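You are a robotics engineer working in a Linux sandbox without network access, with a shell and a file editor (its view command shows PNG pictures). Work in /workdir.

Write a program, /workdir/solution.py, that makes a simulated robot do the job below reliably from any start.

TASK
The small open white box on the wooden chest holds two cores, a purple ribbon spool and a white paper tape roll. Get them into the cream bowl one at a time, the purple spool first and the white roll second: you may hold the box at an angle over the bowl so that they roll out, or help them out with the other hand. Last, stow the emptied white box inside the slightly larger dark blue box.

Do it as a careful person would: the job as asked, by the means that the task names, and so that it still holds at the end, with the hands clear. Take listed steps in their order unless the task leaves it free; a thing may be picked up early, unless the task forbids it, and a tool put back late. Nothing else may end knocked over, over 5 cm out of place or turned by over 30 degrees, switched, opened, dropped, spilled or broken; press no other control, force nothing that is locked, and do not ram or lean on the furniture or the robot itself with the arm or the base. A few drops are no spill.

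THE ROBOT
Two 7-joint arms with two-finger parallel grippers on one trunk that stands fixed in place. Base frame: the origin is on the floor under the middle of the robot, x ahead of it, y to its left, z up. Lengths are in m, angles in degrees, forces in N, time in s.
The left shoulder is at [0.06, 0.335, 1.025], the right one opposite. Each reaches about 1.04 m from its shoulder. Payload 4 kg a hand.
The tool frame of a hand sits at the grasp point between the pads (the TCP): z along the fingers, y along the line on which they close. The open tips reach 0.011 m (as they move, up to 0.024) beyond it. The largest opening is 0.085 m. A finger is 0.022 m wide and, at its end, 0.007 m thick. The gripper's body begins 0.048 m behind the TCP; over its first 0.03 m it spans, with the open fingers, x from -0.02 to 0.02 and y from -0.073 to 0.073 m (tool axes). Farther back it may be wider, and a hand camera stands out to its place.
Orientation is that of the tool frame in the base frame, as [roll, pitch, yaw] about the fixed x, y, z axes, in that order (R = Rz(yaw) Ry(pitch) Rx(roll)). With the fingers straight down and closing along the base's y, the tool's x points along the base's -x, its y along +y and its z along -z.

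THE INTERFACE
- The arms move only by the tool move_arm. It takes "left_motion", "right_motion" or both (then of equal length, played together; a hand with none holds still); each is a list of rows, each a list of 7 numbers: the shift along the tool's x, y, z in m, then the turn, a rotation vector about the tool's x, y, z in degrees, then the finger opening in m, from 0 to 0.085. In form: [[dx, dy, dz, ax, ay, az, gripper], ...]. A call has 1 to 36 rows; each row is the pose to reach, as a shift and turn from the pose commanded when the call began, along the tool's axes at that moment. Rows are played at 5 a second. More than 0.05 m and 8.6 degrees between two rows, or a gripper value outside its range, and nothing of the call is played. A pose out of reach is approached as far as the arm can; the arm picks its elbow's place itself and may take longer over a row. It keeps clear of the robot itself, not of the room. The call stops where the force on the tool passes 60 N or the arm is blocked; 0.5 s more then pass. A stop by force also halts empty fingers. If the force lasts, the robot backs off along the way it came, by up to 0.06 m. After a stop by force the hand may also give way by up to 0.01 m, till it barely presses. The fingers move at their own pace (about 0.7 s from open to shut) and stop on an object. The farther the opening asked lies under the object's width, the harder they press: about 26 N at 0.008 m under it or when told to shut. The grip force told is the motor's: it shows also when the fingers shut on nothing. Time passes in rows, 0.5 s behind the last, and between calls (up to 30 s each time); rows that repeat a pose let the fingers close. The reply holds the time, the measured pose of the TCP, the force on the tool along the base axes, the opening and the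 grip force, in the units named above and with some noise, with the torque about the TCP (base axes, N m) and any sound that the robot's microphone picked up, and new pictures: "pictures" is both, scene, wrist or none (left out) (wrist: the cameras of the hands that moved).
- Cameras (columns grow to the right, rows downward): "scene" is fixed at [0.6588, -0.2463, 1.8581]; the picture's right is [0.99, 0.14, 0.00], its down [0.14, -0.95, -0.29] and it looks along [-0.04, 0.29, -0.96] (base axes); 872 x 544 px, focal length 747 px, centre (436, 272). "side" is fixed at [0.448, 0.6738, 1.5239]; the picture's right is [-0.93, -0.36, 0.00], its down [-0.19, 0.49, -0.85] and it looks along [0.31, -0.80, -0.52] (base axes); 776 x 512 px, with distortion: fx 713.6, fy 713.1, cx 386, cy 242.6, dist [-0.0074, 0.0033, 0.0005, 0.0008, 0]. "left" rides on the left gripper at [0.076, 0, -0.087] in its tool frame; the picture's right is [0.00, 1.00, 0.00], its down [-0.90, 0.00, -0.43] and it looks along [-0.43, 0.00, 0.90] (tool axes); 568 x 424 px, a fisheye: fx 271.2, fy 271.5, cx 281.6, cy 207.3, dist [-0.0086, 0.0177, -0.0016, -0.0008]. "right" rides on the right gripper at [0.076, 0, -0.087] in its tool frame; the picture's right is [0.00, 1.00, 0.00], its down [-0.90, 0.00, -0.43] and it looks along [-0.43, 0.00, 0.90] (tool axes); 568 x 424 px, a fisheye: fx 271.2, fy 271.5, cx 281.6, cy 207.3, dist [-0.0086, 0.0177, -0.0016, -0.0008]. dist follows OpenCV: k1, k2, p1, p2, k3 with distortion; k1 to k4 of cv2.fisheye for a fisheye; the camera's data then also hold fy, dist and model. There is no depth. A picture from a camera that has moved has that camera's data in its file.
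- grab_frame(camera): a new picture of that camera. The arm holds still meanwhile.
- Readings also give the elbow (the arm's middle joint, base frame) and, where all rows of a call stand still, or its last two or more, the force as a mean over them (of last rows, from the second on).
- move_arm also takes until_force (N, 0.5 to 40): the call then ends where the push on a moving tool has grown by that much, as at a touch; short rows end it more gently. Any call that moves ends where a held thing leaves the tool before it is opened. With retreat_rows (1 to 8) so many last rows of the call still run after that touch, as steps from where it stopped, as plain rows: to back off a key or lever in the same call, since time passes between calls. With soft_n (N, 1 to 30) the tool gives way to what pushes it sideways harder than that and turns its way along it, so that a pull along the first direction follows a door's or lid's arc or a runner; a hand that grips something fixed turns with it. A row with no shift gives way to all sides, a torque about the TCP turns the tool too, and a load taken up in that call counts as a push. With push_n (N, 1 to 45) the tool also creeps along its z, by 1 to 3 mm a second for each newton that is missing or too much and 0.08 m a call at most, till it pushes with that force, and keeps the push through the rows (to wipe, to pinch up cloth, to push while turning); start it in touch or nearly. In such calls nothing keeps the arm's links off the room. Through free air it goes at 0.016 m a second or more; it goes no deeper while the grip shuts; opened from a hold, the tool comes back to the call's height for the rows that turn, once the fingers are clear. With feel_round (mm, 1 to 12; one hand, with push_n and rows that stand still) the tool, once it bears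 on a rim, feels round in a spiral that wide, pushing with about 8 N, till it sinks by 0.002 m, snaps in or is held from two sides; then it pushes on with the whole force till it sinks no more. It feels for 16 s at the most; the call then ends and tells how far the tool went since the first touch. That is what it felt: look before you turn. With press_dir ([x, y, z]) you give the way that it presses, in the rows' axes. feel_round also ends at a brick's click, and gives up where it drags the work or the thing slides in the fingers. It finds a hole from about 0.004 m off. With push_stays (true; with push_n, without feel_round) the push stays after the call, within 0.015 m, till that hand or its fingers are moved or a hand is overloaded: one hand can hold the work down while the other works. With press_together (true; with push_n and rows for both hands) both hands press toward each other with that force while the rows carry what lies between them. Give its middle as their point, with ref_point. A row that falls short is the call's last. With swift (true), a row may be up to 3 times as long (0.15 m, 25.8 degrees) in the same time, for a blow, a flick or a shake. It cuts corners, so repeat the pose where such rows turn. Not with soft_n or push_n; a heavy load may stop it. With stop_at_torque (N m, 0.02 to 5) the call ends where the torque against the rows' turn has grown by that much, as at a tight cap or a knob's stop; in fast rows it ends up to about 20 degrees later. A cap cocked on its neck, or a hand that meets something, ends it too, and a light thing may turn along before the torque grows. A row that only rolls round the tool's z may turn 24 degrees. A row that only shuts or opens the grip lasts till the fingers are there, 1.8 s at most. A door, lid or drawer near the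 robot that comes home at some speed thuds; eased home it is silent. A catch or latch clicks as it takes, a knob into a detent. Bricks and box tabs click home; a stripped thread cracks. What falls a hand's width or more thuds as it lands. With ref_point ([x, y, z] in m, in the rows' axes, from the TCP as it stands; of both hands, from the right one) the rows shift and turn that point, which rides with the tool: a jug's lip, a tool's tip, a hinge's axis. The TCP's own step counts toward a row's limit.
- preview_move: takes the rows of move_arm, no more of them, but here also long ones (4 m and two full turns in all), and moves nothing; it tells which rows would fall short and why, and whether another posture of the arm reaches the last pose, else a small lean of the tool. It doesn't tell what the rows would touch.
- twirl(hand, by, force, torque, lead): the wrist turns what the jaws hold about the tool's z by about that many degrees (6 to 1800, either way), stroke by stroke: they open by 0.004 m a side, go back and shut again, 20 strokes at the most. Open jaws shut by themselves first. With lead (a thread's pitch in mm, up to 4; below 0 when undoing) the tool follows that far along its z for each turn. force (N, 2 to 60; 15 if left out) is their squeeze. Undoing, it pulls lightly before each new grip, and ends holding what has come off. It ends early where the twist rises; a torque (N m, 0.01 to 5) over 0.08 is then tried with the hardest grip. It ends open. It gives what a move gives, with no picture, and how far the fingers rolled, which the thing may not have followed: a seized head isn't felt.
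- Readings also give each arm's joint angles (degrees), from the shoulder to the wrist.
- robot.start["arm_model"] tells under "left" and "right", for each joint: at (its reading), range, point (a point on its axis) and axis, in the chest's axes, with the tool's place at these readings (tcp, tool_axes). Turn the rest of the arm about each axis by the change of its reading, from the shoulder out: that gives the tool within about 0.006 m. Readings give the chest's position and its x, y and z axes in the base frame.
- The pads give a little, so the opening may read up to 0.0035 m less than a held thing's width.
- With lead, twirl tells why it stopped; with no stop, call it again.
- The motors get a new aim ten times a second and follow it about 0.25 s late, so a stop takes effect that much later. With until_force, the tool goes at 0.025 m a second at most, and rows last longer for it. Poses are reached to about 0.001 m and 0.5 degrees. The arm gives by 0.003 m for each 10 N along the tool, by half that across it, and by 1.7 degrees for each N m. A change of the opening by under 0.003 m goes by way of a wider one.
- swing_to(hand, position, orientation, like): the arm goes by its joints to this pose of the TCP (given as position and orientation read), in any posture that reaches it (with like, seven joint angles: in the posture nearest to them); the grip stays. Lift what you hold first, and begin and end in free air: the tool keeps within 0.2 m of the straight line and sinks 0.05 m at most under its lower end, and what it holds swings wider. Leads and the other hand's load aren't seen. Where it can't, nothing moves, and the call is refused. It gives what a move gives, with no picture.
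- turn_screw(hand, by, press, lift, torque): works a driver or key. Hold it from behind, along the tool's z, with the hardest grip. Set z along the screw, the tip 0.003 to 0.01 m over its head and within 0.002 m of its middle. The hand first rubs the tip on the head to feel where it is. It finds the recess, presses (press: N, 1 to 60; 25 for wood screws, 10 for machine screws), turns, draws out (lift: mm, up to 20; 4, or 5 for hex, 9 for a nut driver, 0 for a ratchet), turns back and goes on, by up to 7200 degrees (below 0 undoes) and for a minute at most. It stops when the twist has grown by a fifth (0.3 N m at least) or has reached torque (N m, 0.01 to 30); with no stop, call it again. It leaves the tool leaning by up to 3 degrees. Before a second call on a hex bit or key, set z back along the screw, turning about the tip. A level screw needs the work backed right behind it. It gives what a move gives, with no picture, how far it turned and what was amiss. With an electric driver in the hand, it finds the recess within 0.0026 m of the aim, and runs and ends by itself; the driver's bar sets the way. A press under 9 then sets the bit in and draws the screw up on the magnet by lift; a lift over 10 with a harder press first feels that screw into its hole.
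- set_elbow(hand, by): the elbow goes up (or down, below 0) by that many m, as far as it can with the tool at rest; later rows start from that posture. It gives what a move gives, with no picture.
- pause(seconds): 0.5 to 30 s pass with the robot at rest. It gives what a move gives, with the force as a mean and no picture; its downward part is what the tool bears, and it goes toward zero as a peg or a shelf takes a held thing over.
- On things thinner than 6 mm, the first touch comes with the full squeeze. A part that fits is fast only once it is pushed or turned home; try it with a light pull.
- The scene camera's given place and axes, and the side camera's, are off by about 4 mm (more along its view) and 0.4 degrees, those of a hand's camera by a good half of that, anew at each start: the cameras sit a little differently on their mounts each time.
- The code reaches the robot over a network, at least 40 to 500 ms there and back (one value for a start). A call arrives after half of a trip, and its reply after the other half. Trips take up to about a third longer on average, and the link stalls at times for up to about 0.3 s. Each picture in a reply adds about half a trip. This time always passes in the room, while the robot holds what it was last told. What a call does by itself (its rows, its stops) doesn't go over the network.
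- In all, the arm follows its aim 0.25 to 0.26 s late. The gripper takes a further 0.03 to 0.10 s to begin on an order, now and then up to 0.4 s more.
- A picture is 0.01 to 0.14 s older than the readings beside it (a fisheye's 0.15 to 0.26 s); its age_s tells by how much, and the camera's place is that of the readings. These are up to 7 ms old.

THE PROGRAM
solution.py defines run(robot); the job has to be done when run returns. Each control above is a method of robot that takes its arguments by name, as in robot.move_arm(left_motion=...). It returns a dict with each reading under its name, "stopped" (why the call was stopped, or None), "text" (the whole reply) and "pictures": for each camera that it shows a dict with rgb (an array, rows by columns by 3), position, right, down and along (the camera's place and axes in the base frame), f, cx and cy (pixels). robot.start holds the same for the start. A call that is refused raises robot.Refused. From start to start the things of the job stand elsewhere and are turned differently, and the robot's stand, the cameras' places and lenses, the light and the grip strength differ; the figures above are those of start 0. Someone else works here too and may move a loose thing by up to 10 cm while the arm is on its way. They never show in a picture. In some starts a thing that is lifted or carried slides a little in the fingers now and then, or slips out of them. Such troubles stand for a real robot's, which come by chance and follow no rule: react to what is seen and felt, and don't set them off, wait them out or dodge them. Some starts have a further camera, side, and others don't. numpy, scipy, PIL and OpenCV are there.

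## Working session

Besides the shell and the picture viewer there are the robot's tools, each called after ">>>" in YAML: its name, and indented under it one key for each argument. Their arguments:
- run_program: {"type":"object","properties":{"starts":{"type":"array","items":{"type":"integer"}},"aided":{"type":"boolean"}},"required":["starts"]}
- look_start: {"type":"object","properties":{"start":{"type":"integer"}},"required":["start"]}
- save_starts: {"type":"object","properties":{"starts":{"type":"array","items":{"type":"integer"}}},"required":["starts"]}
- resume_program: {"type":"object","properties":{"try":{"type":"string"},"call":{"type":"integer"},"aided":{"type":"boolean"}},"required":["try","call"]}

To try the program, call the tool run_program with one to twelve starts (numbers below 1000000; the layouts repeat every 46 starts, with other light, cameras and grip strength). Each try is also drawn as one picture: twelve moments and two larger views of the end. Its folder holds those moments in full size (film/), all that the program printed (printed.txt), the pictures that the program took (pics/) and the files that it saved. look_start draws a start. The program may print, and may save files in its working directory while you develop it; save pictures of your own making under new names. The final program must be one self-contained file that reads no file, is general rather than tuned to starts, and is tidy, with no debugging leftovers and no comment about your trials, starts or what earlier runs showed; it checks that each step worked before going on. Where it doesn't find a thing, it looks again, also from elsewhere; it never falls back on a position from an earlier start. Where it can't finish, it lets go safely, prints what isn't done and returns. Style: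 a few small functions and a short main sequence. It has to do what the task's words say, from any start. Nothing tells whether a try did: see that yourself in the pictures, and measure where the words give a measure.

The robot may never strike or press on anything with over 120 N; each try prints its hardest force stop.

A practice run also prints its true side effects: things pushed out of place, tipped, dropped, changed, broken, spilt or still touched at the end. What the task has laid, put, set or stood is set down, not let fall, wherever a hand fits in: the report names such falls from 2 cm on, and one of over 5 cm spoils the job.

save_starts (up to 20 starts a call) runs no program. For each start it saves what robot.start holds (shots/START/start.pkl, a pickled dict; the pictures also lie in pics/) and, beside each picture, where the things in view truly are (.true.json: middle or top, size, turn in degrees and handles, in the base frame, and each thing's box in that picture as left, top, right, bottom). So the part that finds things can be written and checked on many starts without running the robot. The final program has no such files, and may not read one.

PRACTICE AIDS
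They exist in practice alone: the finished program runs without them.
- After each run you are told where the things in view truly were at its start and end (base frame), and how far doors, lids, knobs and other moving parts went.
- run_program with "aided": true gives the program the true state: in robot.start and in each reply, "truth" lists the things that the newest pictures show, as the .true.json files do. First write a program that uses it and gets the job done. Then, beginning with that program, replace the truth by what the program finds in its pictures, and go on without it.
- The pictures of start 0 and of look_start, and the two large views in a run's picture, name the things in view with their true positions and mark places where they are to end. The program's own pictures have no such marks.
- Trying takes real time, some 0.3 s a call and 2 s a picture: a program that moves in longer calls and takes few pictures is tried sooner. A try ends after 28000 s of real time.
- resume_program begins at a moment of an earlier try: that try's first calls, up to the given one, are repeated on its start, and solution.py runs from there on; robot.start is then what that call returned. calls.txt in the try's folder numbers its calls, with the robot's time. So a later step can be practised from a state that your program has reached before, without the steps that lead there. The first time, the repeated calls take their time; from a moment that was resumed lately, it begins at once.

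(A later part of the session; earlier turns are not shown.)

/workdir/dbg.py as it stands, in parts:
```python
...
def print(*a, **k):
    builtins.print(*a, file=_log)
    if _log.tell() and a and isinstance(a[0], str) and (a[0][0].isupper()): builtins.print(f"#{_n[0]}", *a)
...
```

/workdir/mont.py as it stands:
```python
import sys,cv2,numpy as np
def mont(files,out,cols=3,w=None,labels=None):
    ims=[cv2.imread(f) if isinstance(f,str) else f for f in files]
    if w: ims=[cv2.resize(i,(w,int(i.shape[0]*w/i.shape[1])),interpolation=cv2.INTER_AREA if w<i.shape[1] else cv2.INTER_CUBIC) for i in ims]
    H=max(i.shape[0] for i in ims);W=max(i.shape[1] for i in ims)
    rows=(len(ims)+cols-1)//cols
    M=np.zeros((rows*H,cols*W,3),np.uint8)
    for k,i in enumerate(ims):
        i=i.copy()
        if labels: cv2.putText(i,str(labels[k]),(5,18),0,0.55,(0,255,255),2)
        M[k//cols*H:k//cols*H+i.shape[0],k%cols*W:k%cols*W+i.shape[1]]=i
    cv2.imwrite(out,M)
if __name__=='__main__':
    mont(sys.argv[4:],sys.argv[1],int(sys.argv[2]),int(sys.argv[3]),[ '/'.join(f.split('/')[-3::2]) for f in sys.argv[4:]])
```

```bash
cd /workdir; cut -c1-210 runs/013_start10/log.txt | grep -v "truth#" | sed -n 1,60p
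```

```text
  fit#3 survey/recognise white box v0.73 [0.647 0.1   0.894] tilt 0.0 yaw -0 err [ 7  0 -1] tilt* 0 yawerr -0.0
  fit#3 survey/recognise bowl v0.80 [ 0.658 -0.07   0.888] tilt 0.0 yaw 0 err [7 1 0] tilt* 0
  fit#3 survey/recognise blue box v0.68 [0.927 0.061 0.901] tilt 4.6 yaw -28 err [ 5 -3 -5] tilt* 1 yawerr -0.6
mv#4 t25.1 l [ 0.654 -0.038  1.031] e[-1 -2  0] 0.3 F[1.1, 0.1, -0.6] o0.085 g0.0 j4:51 
mv#6 t27.1 l [ 0.621 -0.082  1.032] e[-2 -1  1] 0.3 F[0.3, 0.4, -0.3] o0.085 g0.0 j4:52 
  fit#7 find/recognise bowl v0.42 [ 0.652 -0.071  0.888] tilt 0.0 yaw 0 err [1 0 0] tilt* 0
mv#8 t30.9 l [0.634 0.132 1.032] e[-2 -1  1] 0.2 F[-0.1, -0.1, 0.6] o0.085 g0.1 j4:75 
mv#10 t32.9 l [0.615 0.083 1.032] e[-2 -2  1] 0.2 F[-0.6, -0.2, -0.8] o0.085 g0.1 j4:75 
  fit#11 find/recognise white box v0.58 [0.642 0.099 0.894] tilt 0.0 yaw -0 err [ 2 -1 -1] tilt* 0 yawerr -0.2
  fit#11 find/recognise white box v0.69 [0.642 0.098 0.889] tilt 0.5 yaw -0 err [ 2 -2 -5] tilt* 0 yawerr -0.1
mv#12 t37.7 l [0.631 0.131 1.032] e[-2 -2  1] 0.3 F[-0.6, -1.1, 0.3] o0.085 g0.1 j4:76 
mv#14 t39.8 l [0.612 0.082 1.032] e[-1 -2  2] 0.3 F[0.0, -0.3, 0.7] o0.085 g0.1 j4:76 
  fit#15 find/recognise purple spool v0.67 [0.669 0.124 0.88 ] tilt 0.0 yaw 0 err [ 2 -3  0] tilt* 0
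  fit#15 notice/recognise white box v0.57 [0.642 0.098 0.894] tilt 0.0 yaw -0 err [ 2 -2 -1] tilt* 0 yawerr -0.4
  fit#15 notice/recognise white box v0.69 [0.642 0.098 0.889] tilt 0.4 yaw -0 err [ 2 -2 -5] tilt* 0 yawerr -0.1
  fit#15 notice/recognise white roll v0.66 [0.621 0.077 0.872] tilt 0.0 yaw 0 err [ 3 -1  1] tilt* 0
grip left 0.0017 0.026 0.0068 0 21
mv#16 t50.4 l [0.669 0.106 0.985] e[ 0 -1  0] 0.3 F[0.6, -0.9, 0.4] o0.0186 g0.2 j4:34 
  fit#17 pick/confirm purple spool v0.49 [0.669 0.126 0.88 ] tilt 0.0 yaw 0 err [ 2 -1  0] tilt* 0
  fit#17 pick/confirm purple spool v0.31 [0.633 0.084 0.88 ] tilt 0.0 yaw 0 err [-34 -43   0] tilt* 0
mv#18 t57.0 l [0.669 0.106 0.902] e[ 0 -2  0] 0.3 F[-0.6, -0.1, -0.1] o0.0186 g0.1 j4:47 4
mv#19 t58.8 l [0.669 0.106 0.903] e[ 0 -2  0] 0.3 F[0.6, 0.4, -0.4] o0.0073 g38.7 j4:47 
mv#20 t60.8 l [0.667 0.106 1.016] e[-2 -2  1] 0.3 F[0.7, 0.3, -0.8] o0.0068 g38.6 j4:28 
mv#21 t63.6 l [ 0.656 -0.102  1.016] e[-2 -3  1] 0.3 F[-0.6, 0.3, 0.2] o0.0068 g39.3 j4:26 
  fit#22 move_core/recognise bowl v0.45 [ 0.651 -0.074  0.888] tilt 0.0 yaw 0 err [ 0 -3  0] tilt* 0
mv#23 t66.2 l [ 0.655 -0.1    0.981] e[-2 -1  2] 0.3 F[0.0, 0.7, 0.4] o0.0068 g39.1 j4:24 
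mv#24 t70.0 l [ 0.656 -0.1    0.91 ] e[-2 -1  1] 0.3 F[0.6, 1.2, -0.5] o0.0068 g38.5 j4:37 2.5
mv#25 t71.6 l [ 0.656 -0.1    0.911] e[-1 -1  2] 0.3 F[-0.1, -0.5, -0.6] o0.0117 g0.2 j4:37 
mv#26 t74.0 l [ 0.65  -0.096  1.016] e[-1 -2  1] 0.3 F[-0.9, -0.9, -0.1] o0.0117 g0.0 j4:27 
mv#27 t75.5 l [ 0.661 -0.052  1.032] e[-1 -1  1] 0.3 F[0.6, 0.1, -0.2] o0.0855 g0.0 j4:47 
mv#29 t77.6 l [ 0.632 -0.093  1.031] e[-2 -1  0] 0.3 F[0.0, 0.6, -1.1] o0.0855 g0.0 j4:47 
  fit#30 find/recognise purple spool v0.45 [ 0.67  -0.091  0.88 ] tilt 0.0 yaw 0 err [ 2 -2  0] tilt* 0
  fit#30 find/recognise purple spool v0.47 [ 0.597 -0.212  0.876] tilt 105.2 yaw -49 err [ -71 -123   -4] tilt* 0
  fit#30 find/recognise purple spool v0.44 [ 0.67  -0.091  0.881] tilt 1.4 yaw 0 err [ 2 -2  1] tilt* 0
  fit#30 notice/recognise bowl v0.42 [ 0.651 -0.073  0.888] tilt 0.0 yaw 0 err [ 0 -2  0] tilt* 0
mv#31 t88.3 l [0.61  0.11  1.031] e[-2 -1  0] 0.3 F[-0.2, -0.4, 0.0] o0.0855 g0.0 j4:79 
mv#33 t90.4 l [0.588 0.06  1.032] e[0 0 1] 0.3 F[0.3, 0.1, -0.3] o0.0855 g0.0 j4:78 
  fit#34 find/recognise white roll v0.67 [0.62  0.076 0.872] tilt 0.0 yaw 0 err [ 2 -2  1] tilt* 0
  fit#34 notice/recognise white box v0.58 [0.642 0.098 0.894] tilt 0.0 yaw -0 err [ 2 -2 -1] tilt* 0 yawerr -0.3
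  fit#34 notice/recognise white box v0.70 [0.642 0.098 0.89 ] tilt 1.7 yaw 0 err [ 2 -2 -4] tilt* 0 yawerr 0.0
grip left 0.0018 0.026 0.0122 0 -22
mv#35 t99.4 l [0.634 0.091 0.986] e[-2 -1  1] 0.4 F[0.2, -0.5, 0.4] o0.0242 g0.1 j4:46 
  fit#36 pick/confirm white roll v0.54 [0.62  0.076 0.872] tilt 0.0 yaw 0 err [ 2 -2  1] tilt* 0
  fit#36 pick/confirm white roll v0.54 [0.62  0.076 0.872] tilt 0.0 yaw 0 err [ 2 -2  1] tilt* 0
mv#37 t106.8 l [0.635 0.091 0.89 ] e[-1 -1  2] 0.2 F[-0.3, 1.0, 1.1] o0.0242 g0.0 j4:57 4
mv#38 t108.6 l [0.635 0.091 0.89 ] e[-1 -1  2] 0.3 F[0.9, 1.1, -0.5] o0.0116 g38.7 j4:58 
mv#39 t110.9 l [0.635 0.091 1.014] e[-1 -1  0] 0.5 F[-0.5, -0.3, -1.1] o0.0116 g39.2 j4:39 
mv#40 t113.1 l [ 0.64  -0.046  1.015] e[ 0 -2  0] 0.6 F[0.7, 1.1, -1.2] o0.0116 g38.4 j4:40 
  fit#41 move_core/recognise bowl v0.43 [ 0.65  -0.071  0.888] tilt 0.0 yaw 0 err [-1  0  0] tilt* 0
mv#42 t115.6 l [ 0.638 -0.045  0.974] e[-2 -2  0] 0.5 F[-0.2, -0.1, -0.5] o0.0116 g39.0 j4:47 
mv#43 t119.4 l [ 0.639 -0.045  0.904] e[-1 -2  0] 0.5 F[0.4, -0.6, -0.2] o0.0116 g39.1 j4:56 2.5
mv#44 t120.9 l [ 0.639 -0.045  0.904] e[-1 -2  0] 0.5 F[-0.2, -0.8, 0.4] o0.0182 g0.1 j4:56 
mv#45 t123.3 l [ 0.633 -0.041  1.017] e[-1 -2  2] 0.4 F[0.0, -0.2, -0.2] o0.0182 g0.0 j4:42 
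mv#46 t125.7 l [ 0.619 -0.017  1.031] e[-1 -2  0] 0.3 F[-0.4, -0.3, -0.6] o0.0854 g0.2 j4:63 
mv#48 t127.9 l [ 0.579 -0.072  1.032] e[-3 -2  1] 0.2 F[0.2, -0.6, 0.4] o0.0854 g0.0 j4:64 
  fit#49 find/recognise white roll v0.65 [ 0.631 -0.06   0.872] tilt 0.0 yaw 0 err [ 3 -2  1] tilt* 0
  fit#49 notice/recognise bowl v0.42 [ 0.654 -0.074  0.888] tilt 0.0 yaw 0 err [ 3 -3  0] tilt* 0
  fit#49 notice/recognise purple spool v0.59 [ 0.67  -0.091  0.88 ] tilt 0.0 yaw 0 err [ 1 -1  0] tilt* 0
  fit#49 notice/recognise purple spool v0.48 [ 0.673 -0.104  0.904] tilt 107.4 yaw -64 err [  4 -14  24] tilt* 0
  fit#49 notice/recognise purple spool v0.66 [ 0.675 -0.093  0.876] tilt 9.5 yaw 0 err [ 6 -3 -4] tilt* 0
```

```bash
cd /workdir; grep -h "^grip" runs/01[23]_start*/log.txt; for s in 8 14; do echo == $s; cut -c1-200 runs/013_start$s/log.txt | grep -B6 -A1 "^Trouble"; done
```

```text
grip left 0.001 0.022 0.0071 18 45
grip left 0.0012 0.018 0.0118 0 -17
grip left 0.0016 0.022 0.0071 8 21
grip left 0.001 0.022 0.0118 0 -22
grip left 0.0026 0.018 0.0071 5 -67
grip left 0.0015 0.018 0.0118 0 -13
grip left -0.0011 0.026 0.0071 20 16
grip left 0.0015 0.018 0.0071 16 39
grip left 0.001 0.022 0.0118 0 21
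grip left 0.0017 0.026 0.0068 0 21
grip left 0.0018 0.026 0.0122 0 -22
grip left 0.0013 0.026 0.0068 18 36
grip left 0.0022 0.018 0.0122 0 -22
grip left 0.001 0.026 0.0068 18 45
grip left 0.0013 0.018 0.0122 0 -17
grip left 0.0017 0.026 0.0068 18 40
grip left 0.0013 0.026 0.0068 18 40
grip left 0.0013 0.026 0.0068 18 40
grip left 0.001 0.022 0.0122 0 -22
grip left 0.0025 0.018 0.0068 0 -66
grip left 0.0015 0.018 0.0122 0 -13
grip left 0.0013 0.026 0.0068 18 39
grip left 0.001 0.022 0.0122 0 21
grip left 0.0013 0.026 0.0068 18 44
grip left 0.001 0.022 0.0122 0 -62
grip left 0.001 0.022 0.0068 0 -71
grip left 0.0015 0.018 0.0122 0 -17
grip left 0.0013 0.026 0.0068 18 40
grip left 0.001 0.022 0.0122 0 23
grip left 0.0012 0.022 0.0068 18 40
grip left 0.0013 0.018 0.0122 0 -18
grip left 0.0013 0.026 0.0068 18 49
grip left 0.0021 0.022 0.0068 18 49
grip left 0.0014 0.022 0.0068 0 -66
grip left 0.0015 0.018 0.0122 0 22
grip left 0.0013 0.026 0.0068 18 40
grip left 0.001 0.022 0.0122 0 23
== 8
  fit#15 notice/recognise white roll v0.74 [0.621 0.027 0.872] tilt 0.0 yaw 0 err [ 3 -1  1] tilt* 0
grip left 0.0013 0.026 0.0068 18 49
mv#16 t51.2 l [0.676 0.06  0.985] e[1 1 0] 0.3 F[-0.1, 0.0, 1.0] o0.0187 g0.1 j4:51 
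  fit#17 pick/confirm purple spool v0.72 [0.669 0.078 0.88 ] tilt 0.0 yaw 0 err [2 1 0] tilt* 0
  fit#17 pick/confirm purple spool v0.72 [0.669 0.078 0.88 ] tilt 0.0 yaw 0 err [2 1 0] tilt* 0
mv#18 t56.0 l [0.676 0.062 0.957] e[ 2  1 55] 0.2 F[-0.1, -0.4, 0.8] o0.0187 g0.0 j4:55 4 stopped in row 2 (left hand): the force on the tool changed by as much as was asked; the commanded pose now li
Trouble: the fingers met something on their way to the purple spool
mv#19 t57.5 l [0.676 0.062 0.957] e[0 0 0] 0.1 F[-0.5, -0.4, 0.7] o0.0275 g0.1 j4:55 
--
  fit#24 notice/recognise white roll v0.67 [0.622 0.026 0.872] tilt 0.0 yaw 0 err [ 3 -1  1] tilt* 0
grip left 0.0021 0.022 0.0068 18 49
mv#25 t75.7 l [0.675 0.056 0.984] e[-1 -1 -1] 0.2 F[0.3, 0.1, 0.7] o0.0186 g0.1 j4:51 
  fit#26 pick/confirm purple spool v0.73 [0.671 0.076 0.88 ] tilt 0.0 yaw 0 err [2 1 0] tilt* 0
  fit#26 pick/confirm purple spool v0.73 [0.671 0.076 0.88 ] tilt 0.0 yaw 0 err [2 1 0] tilt* 0
mv#27 t80.3 l [0.676 0.057 0.956] e[ 1 -2 50] 0.5 F[-1.2, 0.8, 1.4] o0.0186 g0.1 j4:55 4 stopped in row 2 (left hand): the force on the tool changed by as much as was asked; the commanded pose now lie
Trouble: the fingers met something on their way to the purple spool
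mv#28 t81.8 l [0.676 0.057 0.956] e[0 0 0] 0.4 F[0.5, 0.9, 1.9] o0.027 g0.0 j4:54 
== 14
  fit#15 notice/recognise white roll v0.73 [0.62  0.076 0.872] tilt 0.0 yaw 0 err [ 2 -2  1] tilt* 0
grip left 0.0017 0.026 0.0068 18 40
mv#16 t44.7 l [0.672 0.106 0.985] e[ 0 -1  0] 0.2 F[0.2, 0.4, 0.6] o0.0187 g0.0 j4:61 
  fit#17 pick/confirm purple spool v0.73 [0.67  0.126 0.88 ] tilt 0.0 yaw 0 err [ 3 -1  0] tilt* 0
  fit#17 pick/confirm purple spool v0.73 [0.67  0.126 0.88 ] tilt 0.0 yaw 0 err [ 3 -1  0] tilt* 0
mv#18 t50.5 l [0.673 0.108 0.925] e[-1 -1 23] 0.3 F[-0.2, 0.3, 0.3] o0.0187 g0.1 j4:68 4 stopped in row 3 (left hand): the force on the tool changed by as much as was asked; the commanded pose now lie
Trouble: the fingers met something on their way to the purple spool
mv#19 t51.9 l [0.673 0.108 0.925] e[0 0 0] 0.0 F[-0.3, -0.6, 0.7] o0.0278 g0.0 j4:68 
--
  fit#24 notice/recognise white roll v0.68 [0.621 0.076 0.872] tilt 0.0 yaw 0 err [ 3 -2  1] tilt* 0
grip left 0.0013 0.026 0.0068 18 40
mv#25 t67.4 l [0.675 0.107 0.983] e[ 2 -1 -2] 0.4 F[0.0, -0.2, -0.7] o0.0188 g0.1 j4:61 
  fit#26 pick/confirm purple spool v0.69 [0.671 0.126 0.88 ] tilt 0.0 yaw 0 err [ 3 -1  0] tilt* 0
  fit#26 pick/confirm purple spool v0.69 [0.671 0.126 0.88 ] tilt 0.0 yaw 0 err [ 3 -1  0] tilt* 0
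mv#27 t71.5 l [0.675 0.108 0.955] e[ 1 -1 53] 0.3 F[-0.4, 0.4, -0.8] o0.0188 g0.1 j4:64 4 stopped in row 2 (left hand): the force on the tool changed by as much as was asked; the commanded pose now li
Trouble: the fingers met something on their way to the purple spool
mv#28 t72.9 l [0.676 0.108 0.956] e[0 0 1] 0.2 F[-0.1, 0.2, -0.4] o0.0277 g0.1 j4:64 
```

```bash
cd /workdir; tail -n 45 solution.py | grep -v "^def dbg\|^    r = \|^    extra" | tail -n 28; cut -c1-230 runs/013_start11/log.txt | sed -n '/^stow/,$p' | grep -v "find/recog" | tail -n 48; head -n 5 runs/013_start11/calls.txt | cut -c1-300
```

```text
        setattr(robot, name, g)
    for n in ("move_arm", "grab_frame", "swing_to", "pause", "preview_move"): wrap(n)
    c = pose(UP * -thing.height / 2); t = _truth.get(_NAMES[thing.name]); o = ""
    if t: o = f"err {np.round(1000 * (c - t['centre'])).astype(int)} tilt* {t['tilt']}" + (f" yawerr {(bearing(pose.turn.apply([1, 0, 0])) - t['yaw'] + 45) % 90 - 45:.1f}" if thing.square else "")
    f = sys._getframe(2)
    print(f"  fit#{_n[0]} {f.f_back.f_code.co_name}/{f.f_code.co_name} {thing.name} v{value:.2f} {np.round(c, 3)} tilt {pose.tilt:.1f} yaw {bearing(pose.turn.apply([1, 0, 0])):.0f}", o)
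    v = views[-1]; im = v.camera["rgb"][..., ::-1].copy(); im[v.free < 1] = im[v.free < 1] // 2 + np.uint8([40, 0, 0])
    im = cv2.resize(im, None, fx=1.5, fy=1.5)
    for q in v.project(pose(thing.points))[thing.visible(pose.inv()(v.eye)[None])[0] > 0]:
        cv2.circle(im, tuple(int(x) for x in np.round((q + .5) * 1.5 - .5)), 1, (0, 255, 0), -1)
    cv2.imwrite(f"fit_{_n[0]:03d}_{thing.name.replace(' ', '')}_{value:.2f}.jpg", im)
    print(f"mv#{_n[0]} t{r['t']} {h[0]} {np.round(arm.pose.at, 3)} e{np.round(1000 * (arm.pose.at - arm.aim.at)).astype(int)} {np.degrees((arm.pose.turn.inv() * arm.aim.turn).magnitude()):.1f} F{r[h + '_force']} o{r[h + '_opening']} g{r[h + '_gripper_force']} j4:{r[h + '_joint angles'][3]:.0f}", options.get("until_force", ""), *extra)

def tell(tag):
    w, b = _truth["small white gift box"], _truth["small blue gift box"]
    print("T", tag, w["centre"], w["yaw"], w["tilt"], "|", b["centre"], b["yaw"], b["tilt"])
def run(robot):
    dbg_start(robot)
    arm = Arm(robot, "left"); arm.opening = 0
    arm.look(); tell("held")
    robot.pause(seconds=2); tell("held")
    arm.go(arm.aim, opening=0.0065); tell("open")
    for i in range(3):
        robot.pause(seconds=1); tell("wait")
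    for i in range(4):
        arm.go(arm.within_reach(arm.aim + UP * 0.01)); tell("up")
    for i in range(3):
        robot.pause(seconds=5); tell("wait")
stow ('left', -1, 52, np.float64(0.015000000000000006), 0.032, array([-0.0012,  0.0039,  0.    ]), 18)
mv#54 t149.8 l [0.89  0.065 1.06 ] e[-1 -1 -2] 0.3 F[0.5, 0.1, 0.3] o0.0854 g0.0 j4:32 
mv#56 t151.9 l [0.872 0.014 1.061] e[-1 -1  0] 0.3 F[-0.1, -0.7, 0.3] o0.0854 g0.2 j4:32 
stow ('left', -1, 52, np.float64(0.015000000000000006), 0.032, array([0.0058, 0.0039, 0.    ]), 18)
mv#58 t157.1 l [0.638 0.095 0.985] e[0 1 0] 0.3 F[-0.2, -0.4, -0.4] o0.0247 g0.1 j4:110 
  fit#59 pick/confirm white box v0.60 [0.641 0.153 0.894] tilt 0.0 yaw 0 err [ 1  3 -1] tilt* 0 yawerr 0.5
  fit#59 pick/confirm white box v0.60 [0.641 0.153 0.894] tilt 0.0 yaw 0 err [ 1  3 -1] tilt* 0 yawerr 0.5
mv#60 t162.1 l [0.638 0.096 0.926] e[ 0  1 -1] 0.2 F[-0.1, -0.2, 0.9] o0.0247 g0.0 j4:114 4
    truth#61 small white gift box [0.64, 0.154, 0.894] -180.0 0
mv#61 t163.9 l [0.638 0.096 0.926] e[ 0  1 -1] 0.2 F[0.5, 0.3, 0.2] o0.0027 g30.7 j4:114 
    truth#62 small white gift box [0.639, 0.154, 1.045] -180.0 0
mv#62 t166.3 l [0.638 0.096 1.078] e[-1  1  0] 0.3 F[0.4, 0.1, -0.6] o0.0027 g30.7 j4:102 
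    truth#63 small white gift box [0.948, 0.11, 1.044] 143.0 2
mv#63 t169.6 l [0.911 0.065 1.076] e[-1  1 -2] 0.2 F[1.0, -0.1, -0.7] o0.0027 g30.8 j4:34 
  fit#64 stow/measure_load white box v0.53 [0.949 0.112 1.044] tilt 0.9 yaw -36 err [1 2 0] tilt* 2 yawerr 0.9
  fit#64 stow/confirm blue box v0.53 [0.95  0.019 0.909] tilt 1.5 yaw -36 err [1 1 1] tilt* 1 yawerr 0.4
  fit#64 stow/confirm blue box v0.53 [0.95  0.019 0.909] tilt 1.5 yaw -36 err [1 1 1] tilt* 1 yawerr 0.3
    truth#65 small white gift box [0.945, 0.019, 1.025] 143.0 3
mv#65 t173.6 l [ 0.908 -0.026  1.057] e[ 0  1 -1] 0.3 F[-1.0, -0.1, -0.8] o0.0027 g30.2 j4:30 
  fit#66 stow/measure_load white box v0.55 [0.947 0.02  1.024] tilt 3.7 yaw -35 err [ 2  1 -1] tilt* 3 yawerr 2.4
mv#67 t175.9 l [ 0.907 -0.024  1.06 ] e[-1  0 -1] 0.4 F[-0.1, 0.6, -0.7] o0.0027 g30.4 j4:26 
    truth#68 small white gift box [0.946, 0.017, 0.966] 142.0 3
mv#68 t179.3 l [ 0.909 -0.026  1.001] e[ 0 -2 -1] 0.4 F[0.3, 0.0, -0.3] o0.0027 g30.3 j4:34 3
    truth#69 small white gift box [0.95, 0.02, 0.917] 142.0 12
mv#69 t182.0 l [ 0.917 -0.017  0.96 ] e[ 1 -1  1] 0.5 F[-1.0, -0.5, 1.3] o0.0027 g30.0 j4:31 3
short [ 0.001 -0.001  0.001]
    truth#71 small white gift box [0.948, 0.024, 0.91] 145.0 5
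    truth#71 small blue gift box [0.942, 0.019, 0.907] 145.0 2
mv#71 t183.9 l [ 0.916 -0.017  0.96 ] e[ 0 -1  0] 0.1 F[0.5, -0.8, 0.5] o0.0064 g0.2 j4:31 
    truth#72 small white gift box [0.901, 0.033, 0.906] 165.0 2
    truth#72 small blue gift box [0.898, 0.027, 0.904] 165.0 1
mv#72 t185.9 l [ 0.915 -0.016  1.014] e[ 0  0 -1] 0.1 F[0.6, -0.7, 0.0] o0.0063 g0.1 j4:25 
    truth#73 small white gift box [0.903, 0.029, 0.906] 161.0 2
    truth#73 small blue gift box [0.901, 0.022, 0.904] 161.0 1
mv#73 t188.1 l [0.912 0.078 1.013] e[ 0  0 -1] 0.3 F[-0.2, -0.6, 0.5] o0.0853 g0.0 j4:32 
    truth#74 small white gift box [0.906, 0.022, 0.914] 165.0 4
    truth#74 small blue gift box [0.904, 0.019, 0.911] 162.0 5
mv#75 t190.4 l [0.89  0.014 1.012] e[ 0  0 -2] 0.4 F[0.2, 0.8, -0.8] o0.0853 g0.0 j4:32 
  fit#76 achieve/is_stowed blue box v0.41 [0.909 0.023 0.905] tilt 4.5 yaw -20 err [ 4  4 -5] tilt* 5 yawerr 0.3
within [-0.005  0.005 -0.01 ] 2.0 0.41
    truth#77 small white gift box [0.912, 0.025, 0.913] 165.0 5
    truth#77 small blue gift box [0.909, 0.022, 0.91] 161.0 2
mv#77 t199.6 l [0.38  0.301 1.15 ] e[0 0 0] 0.5 F[-0.2, 0.2, -0.5] o0.0853 g0.1 j4:102 
Done.
1 8.7 s swing_to
2 17.0 s swing_to
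3 17.3 s grab_frame
4 24.4 s move_arm
5 24.7 s grab_frame
```

```bash
cd /workdir; for d in runs/012_* runs/013_*; do echo "== $d"; grep "^stow" $d/log.txt | tail -n 1; grep -B1 "^short" $d/log.txt | cut -c1-130; grep "truth#.*blue" $d/log.txt | sed -n '1p;$p'; grep "^within" $d/log.txt; done
```

```text
== runs/012_start0
stow ('right', 1, 25, np.float64(3.469446951953614e-18), 0.032, array([0.0171, 0.0105, 0.    ]), 37)
mv#70 t173.5 r [ 0.793 -0.056  0.978] e[1 0 3] 0.3 F[-0.3, 0.4, -0.2] o0.0028 g20.6 j4:31 3
short [ 0.001 -0.     0.003]
    truth#1 small blue gift box [0.839, -0.076, 0.911] 49.0 5
    truth#1 small blue gift box [0.839, -0.076, 0.911] 49.0 5
within [ 0.002 -0.006 -0.009] 4.8 0.61
== runs/012_start1
stow ('left', -1, 31, np.float64(3.469446951953614e-18), 0.032, array([0.0151, 0.0105, 0.    ]), 22)
mv#69 t174.7 l [0.819 0.002 0.95 ] e[-2 -1  3] 0.9 F[-1.2, 0.3, 0.2] o0.0028 g31.7 j4:46 3 stopped in row 4 (left hand): the force
short [-0.002 -0.     0.004]
    truth#1 small blue gift box [0.848, 0.041, 0.907] 156.0 3
    truth#71 small blue gift box [0.847, 0.04, 0.906] 158.0 2
within [-0.006  0.005  0.002] 5.9 0.6
== runs/012_start12
stow ('right', -1, 22, np.float64(-0.0049999999999999975), 0.032, array([0.0119, 0.0105, 0.    ]), 34)
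mv#70 t168.3 r [ 0.891 -0.133  0.969] e[0 1 1] 0.3 F[-0.5, -0.1, 1.7] o0.0028 g26.4 j4:30 3
short [-0.     0.001  0.001]
    truth#1 small blue gift box [0.909, -0.078, 0.926] 94.0 14
    truth#70 small blue gift box [0.909, -0.076, 0.921] 93.0 12
within [-0.004 -0.004 -0.008] 0.9 0.63
== runs/012_start22
stow ('left', 1, 61, np.float64(0.015000000000000006), 0.02, array([-0.0106,  0.0039,  0.    ]), 20)
mv#78 t209.0 l [1.    0.075 0.958] e[ 0  0 -1] 0.3 F[-0.3, 0.5, 0.3] o0.0029 g17.5 j4:26 3
short [-0.003  0.001 -0.001]
    truth#1 small blue gift box [0.994, 0.022, 0.907] -5.0 3
    truth#1 small blue gift box [0.994, 0.022, 0.907] -5.0 3
within [-0.002 -0.004 -0.005] 0.9 0.63
== runs/013_start10
stow ('left', -1, 46, np.float64(0.0050000000000000044), 0.032, array([0.0241, 0.0042, 0.    ]), 22)
mv#69 t179.7 l [0.891 0.024 0.958] e[-1 -3  3] 0.8 F[-1.3, -0.8, 0.7] o0.003 g32.5 j4:45 3 stopped in row 4 (left hand): the force
short [-0.001 -0.003  0.004]
    truth#1 small blue gift box [0.922, 0.064, 0.906] -27.0 1
    truth#71 small blue gift box [0.919, 0.062, 0.906] -27.0 2
within [ 0.006 -0.007  0.001] 5.2 0.69
== runs/013_start11
stow ('left', -1, 52, np.float64(0.015000000000000006), 0.032, array([0.0058, 0.0039, 0.    ]), 18)
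mv#69 t182.0 l [ 0.917 -0.017  0.96 ] e[ 1 -1  1] 0.5 F[-1.0, -0.5, 1.3] o0.0027 g30.0 j4:31 3
short [ 0.001 -0.001  0.001]
    truth#1 small blue gift box [0.949, 0.018, 0.908] 144.0 1
    truth#77 small blue gift box [0.909, 0.022, 0.91] 161.0 2
within [-0.005  0.005 -0.01 ] 2.0 0.41
== runs/013_start13
stow ('right', 1, 37, np.float64(3.469446951953614e-18), 0.032, array([0.0155, 0.0071, 0.    ]), 37)
mv#70 t172.9 r [0.829 0.033 0.967] e[0 1 2] 0.3 F[-0.8, 0.8, 1.4] o0.0025 g18.2 j4:43 3 stopped in row 4 (right hand): the force o
short [-0.001  0.001  0.002]
    truth#1 small blue gift box [0.867, -0.003, 0.907] 31.0 2
    truth#72 small blue gift box [0.866, -0.003, 0.906] 29.0 2
within [-0.01   0.007 -0.006] 5.0 0.69
== runs/013_start14
stow ('left', 1, 46, np.float64(0.0050000000000000044), 0.032, array([0.0195, 0.0042, 0.    ]), 21)
mv#87 t203.6 l [0.9   0.085 0.96 ] e[1 0 1] 0.1 F[0.2, 0.8, 2.3] o0.003 g15.8 j4:48 3
short [ 0.001 -0.     0.001]
    truth#1 small blue gift box [0.891, 0.035, 0.905] -21.0 1
    truth#1 small blue gift box [0.891, 0.035, 0.905] -21.0 1
within [ 0.008 -0.006  0.003] 8.0 0.58
== runs/013_start2
stow ('right', 1, 55, np.float64(0.020000000000000004), 0.032, array([0.0126, 0.0039, 0.002 ]), 33)
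mv#70 t176.1 r [0.923 0.028 0.964] e[ 1 -1  3] 0.3 F[-0.2, 0.1, 1.2] o0.0027 g19.8 j4:40 3
short [ 0.001 -0.001  0.002]
    truth#1 small blue gift box [0.951, -0.012, 0.907] 118.0 3
    truth#73 small blue gift box [0.945, -0.013, 0.906] 125.0 2
within [-0.003  0.005  0.002] 4.3 0.67
== runs/013_start3
stow ('right', 1, 28, np.float64(3.469446951953614e-18), 0.032, array([0.0127, 0.0105, 0.    ]), 35)
mv#70 t173.1 r [ 0.857 -0.037  0.971] e[ 1 -1  2] 0.3 F[-1.0, 0.5, 1.6] o0.0026 g22.3 j4:23 3
short [ 0.001 -0.001  0.002]
    truth#1 small blue gift box [0.903, -0.06, 0.916] -138.0 11
    truth#1 small blue gift box [0.903, -0.06, 0.916] -138.0 11
within [-0.008 -0.001 -0.007] 0.9 0.71
== runs/013_start4
stow ('left', -1, 49, np.float64(0.010000000000000005), 0.032, array([0.0126, 0.0042, 0.    ]), 26)
mv#68 t171.0 l [ 0.885 -0.077  1.019] e[ 2  4 30] 0.7 F[0.9, 0.2, 1.5] o0.0031 g34.7 j4:33 3 stopped in row 3 (left hand): the for
short [-0.007 -0.002  0.082]
--
mv#73 t180.8 l [ 0.881 -0.07   0.96 ] e[-2 -2  1] 0.2 F[0.5, -1.2, 1.1] o0.0031 g34.2 j4:34 3 stopped in row 4 (left hand): the fo
short [-0.002 -0.002  0.002]
    truth#1 small blue gift box [0.922, -0.037, 0.908] -130.0 2
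    truth#75 small blue gift box [0.918, -0.04, 0.906] -129.0 0
within [ 0.005  0.004 -0.004] 2.9 0.7
== runs/013_start5
stow ('right', -1, 31, np.float64(3.469446951953614e-18), 0.032, array([0.0155, 0.0105, 0.    ]), 43)
mv#70 t203.4 r [ 0.811 -0.1    0.958] e[ 1  0 -1] 0.2 F[0.0, -0.2, -0.8] o0.0028 g31.5 j4:29 3
short [ 0.001  0.    -0.001]
    truth#1 small blue gift box [0.847, -0.063, 0.907] 67.0 2
    truth#72 small blue gift box [0.847, -0.066, 0.904] 69.0 0
within [-0.005  0.007 -0.008] 1.9 0.58
== runs/013_start6
stow ('left', -1, 40, np.float64(3.469446951953614e-18), 0.032, array([0.019 , 0.0049, 0.    ]), 35)
mv#69 t182.5 l [0.829 0.027 0.969] e[0 0 1] 0.3 F[-0.1, -0.8, 0.8] o0.0029 g24.6 j4:27 3
short [0.    0.    0.001]
    truth#1 small blue gift box [0.878, 0.041, 0.906] 35.0 2
    truth#71 small blue gift box [0.876, 0.041, 0.904] 36.0 1
within [-0.009  0.007 -0.009] 4.7 0.72
== runs/013_start7
stow ('left', 1, 58, np.float64(0.020000000000000004), 0.028, array([0.0098, 0.0033, 0.    ]), 25)
mv#69 t165.0 l [0.945 0.056 0.97 ] e[ 0 -1  3] 0.5 F[0.0, -0.1, -0.4] o0.0027 g37.4 j4:32 3
short [-0.001 -0.001  0.003]
    truth#1 small blue gift box [0.955, 0.009, 0.906] 4.0 1
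    truth#71 small blue gift box [0.947, 0.009, 0.904] 13.0 0
within [ 0.006 -0.003 -0.004] 0.6 0.65
== runs/013_start8
stow ('right', 1, 28, np.float64(-0.0049999999999999975), 0.032, array([0.0117, 0.0095, 0.    ]), 35)
mv#88 t240.2 r [ 0.815 -0.047  0.965] e[-1  0  1] 0.1 F[-0.3, -0.2, 0.0] o0.0026 g39.0 j4:36 3
short [-0.001  0.     0.001]
    truth#1 small blue gift box [0.86, -0.076, 0.909] -52.0 4
    truth#90 small blue gift box [0.854, -0.077, 0.903] -54.0 0
within [-0.005  0.005 -0.009] 1.7 0.7
== runs/013_start9
stow ('right', -1, 34, np.float64(3.469446951953614e-18), 0.032, array([0.0162, 0.0092, 0.    ]), 37)
mv#70 t171.0 r [ 0.888 -0.118  0.963] e[0 2 2] 0.2 F[0.5, -0.7, 1.5] o0.0029 g22.4 j4:46 3
short [0.001 0.002 0.002]
    truth#1 small blue gift box [0.891, -0.074, 0.91] 106.0 5
    truth#76 small blue gift box [0.88, -0.072, 0.906] 116.0 2
within [-0.006  0.011 -0.   ] 4.1 0.42
```

```bash
cd /workdir; ls runs/013_start11/pics | tr '\n' ' '; ls runs/013_start11; ls runs/013_start11/film | head -n 30 | tr '\n' ' '
```

```text
000_left.json 000_left.png 000_right.json 000_right.png 000_scene.json 000_scene.png 000_side.json 000_side.png 005_scene.json 005_scene.png 008_left.json 008_left.png 010_left.json 010_left.png 013_left.json 013_left.png 015_left.json 015_left.png 018_left.json 018_left.png 020_left.json 020_left.png 023_left.json 023_left.png 030_left.json 030_left.png 038_left.json 038_left.png 040_left.json 040_left.png 043_left.json 043_left.png 045_left.json 045_left.png 048_left.json 048_left.png 055_left.json 055_left.png 062_left.json 062_left.png 065_left.json 065_left.png 068_left.json 068_left.png 070_left.json 070_left.png 073_left.json 073_left.png 075_left.json 075_left.png 077_left.json 077_left.png 083_left.json 083_left.png 086_left.json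 086_left.png 090_left.json 090_left.png 095_left.json 095_left.png 097_left.json 097_left.png calls.txt
film
film.png
fit_003_bluebox_0.73.jpg
fit_003_bowl_0.80.jpg
fit_003_whitebox_0.73.jpg
fit_007_bowl_0.66.jpg
fit_011_whitebox_0.62.jpg
fit_011_whitebox_0.64.jpg
fit_015_purplespool_0.71.jpg
fit_015_whitebox_0.60.jpg
fit_015_whitebox_0.66.jpg
fit_015_whiteroll_0.74.jpg
fit_017_purplespool_0.71.jpg
fit_022_bowl_0.68.jpg
fit_030_bowl_0.71.jpg
fit_030_purplespool_0.48.jpg
fit_030_purplespool_0.50.jpg
fit_030_purplespool_0.53.jpg
fit_034_whitebox_0.60.jpg
fit_034_whitebox_0.67.jpg
fit_034_whiteroll_0.77.jpg
fit_036_whiteroll_0.75.jpg
fit_041_bowl_0.65.jpg
fit_049_bowl_0.70.jpg
fit_049_purplespool_0.41.jpg
fit_049_purplespool_0.58.jpg
fit_049_purplespool_0.60.jpg
fit_049_whiteroll_0.75.jpg
fit_053_whitebox_0.60.jpg
fit_053_whitebox_0.64.jpg
fit_057_bluebox_0.71.jpg
fit_059_whitebox_0.60.jpg
fit_064_bluebox_0.53.jpg
fit_064_whitebox_0.53.jpg
fit_066_whitebox_0.55.jpg
fit_076_bluebox_0.41.jpg
fit_076_whitebox_0.32.jpg
fit_076_whitebox_0.45.jpg
log.txt
pics
printed.txt
solution.py
00_0s.png 01_17s.png 02_24s.png 03_50s.png 04_64s.png 05_76s.png 06_100s.png 07_113s.png 08_125s.png 09_162s.png 10_184s.png 11_200s.png 
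```

```bash
cd /workdir; python3 mont.py v/m.png 3 600 runs/013_start11/pics/{070,083,086,090,095,097}_left.png
```

```text
(no output)
```

View /workdir/v/m.png

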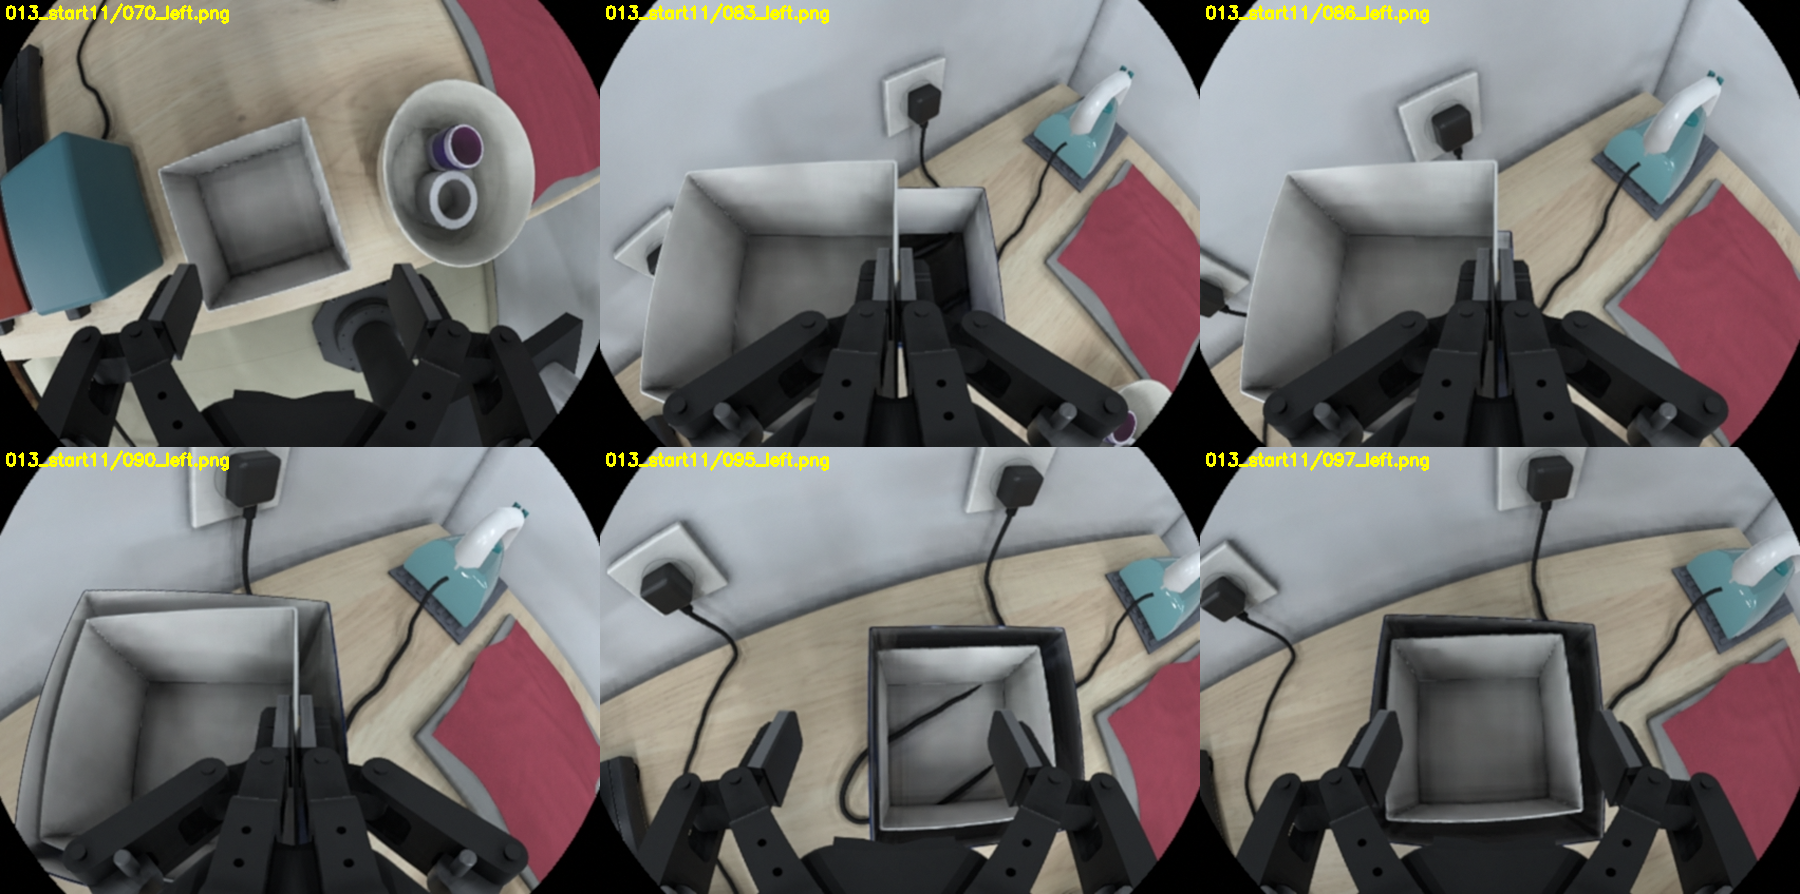

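```bash
cd /workdir; python3 - <<'E'
import cv2, numpy as np
a=[cv2.imread(f'runs/013_start11/film/{n}.png') for n in ('00_0s','09_162s','11_200s')]
print([x.shape for x in a])
cv2.imwrite('v/m.png', np.hstack([cv2.resize(x,None,fx=0.75,fy=0.75) for x in a]))
E
```

```text
[(400, 640, 3), (400, 640, 3), (400, 640, 3)]
```

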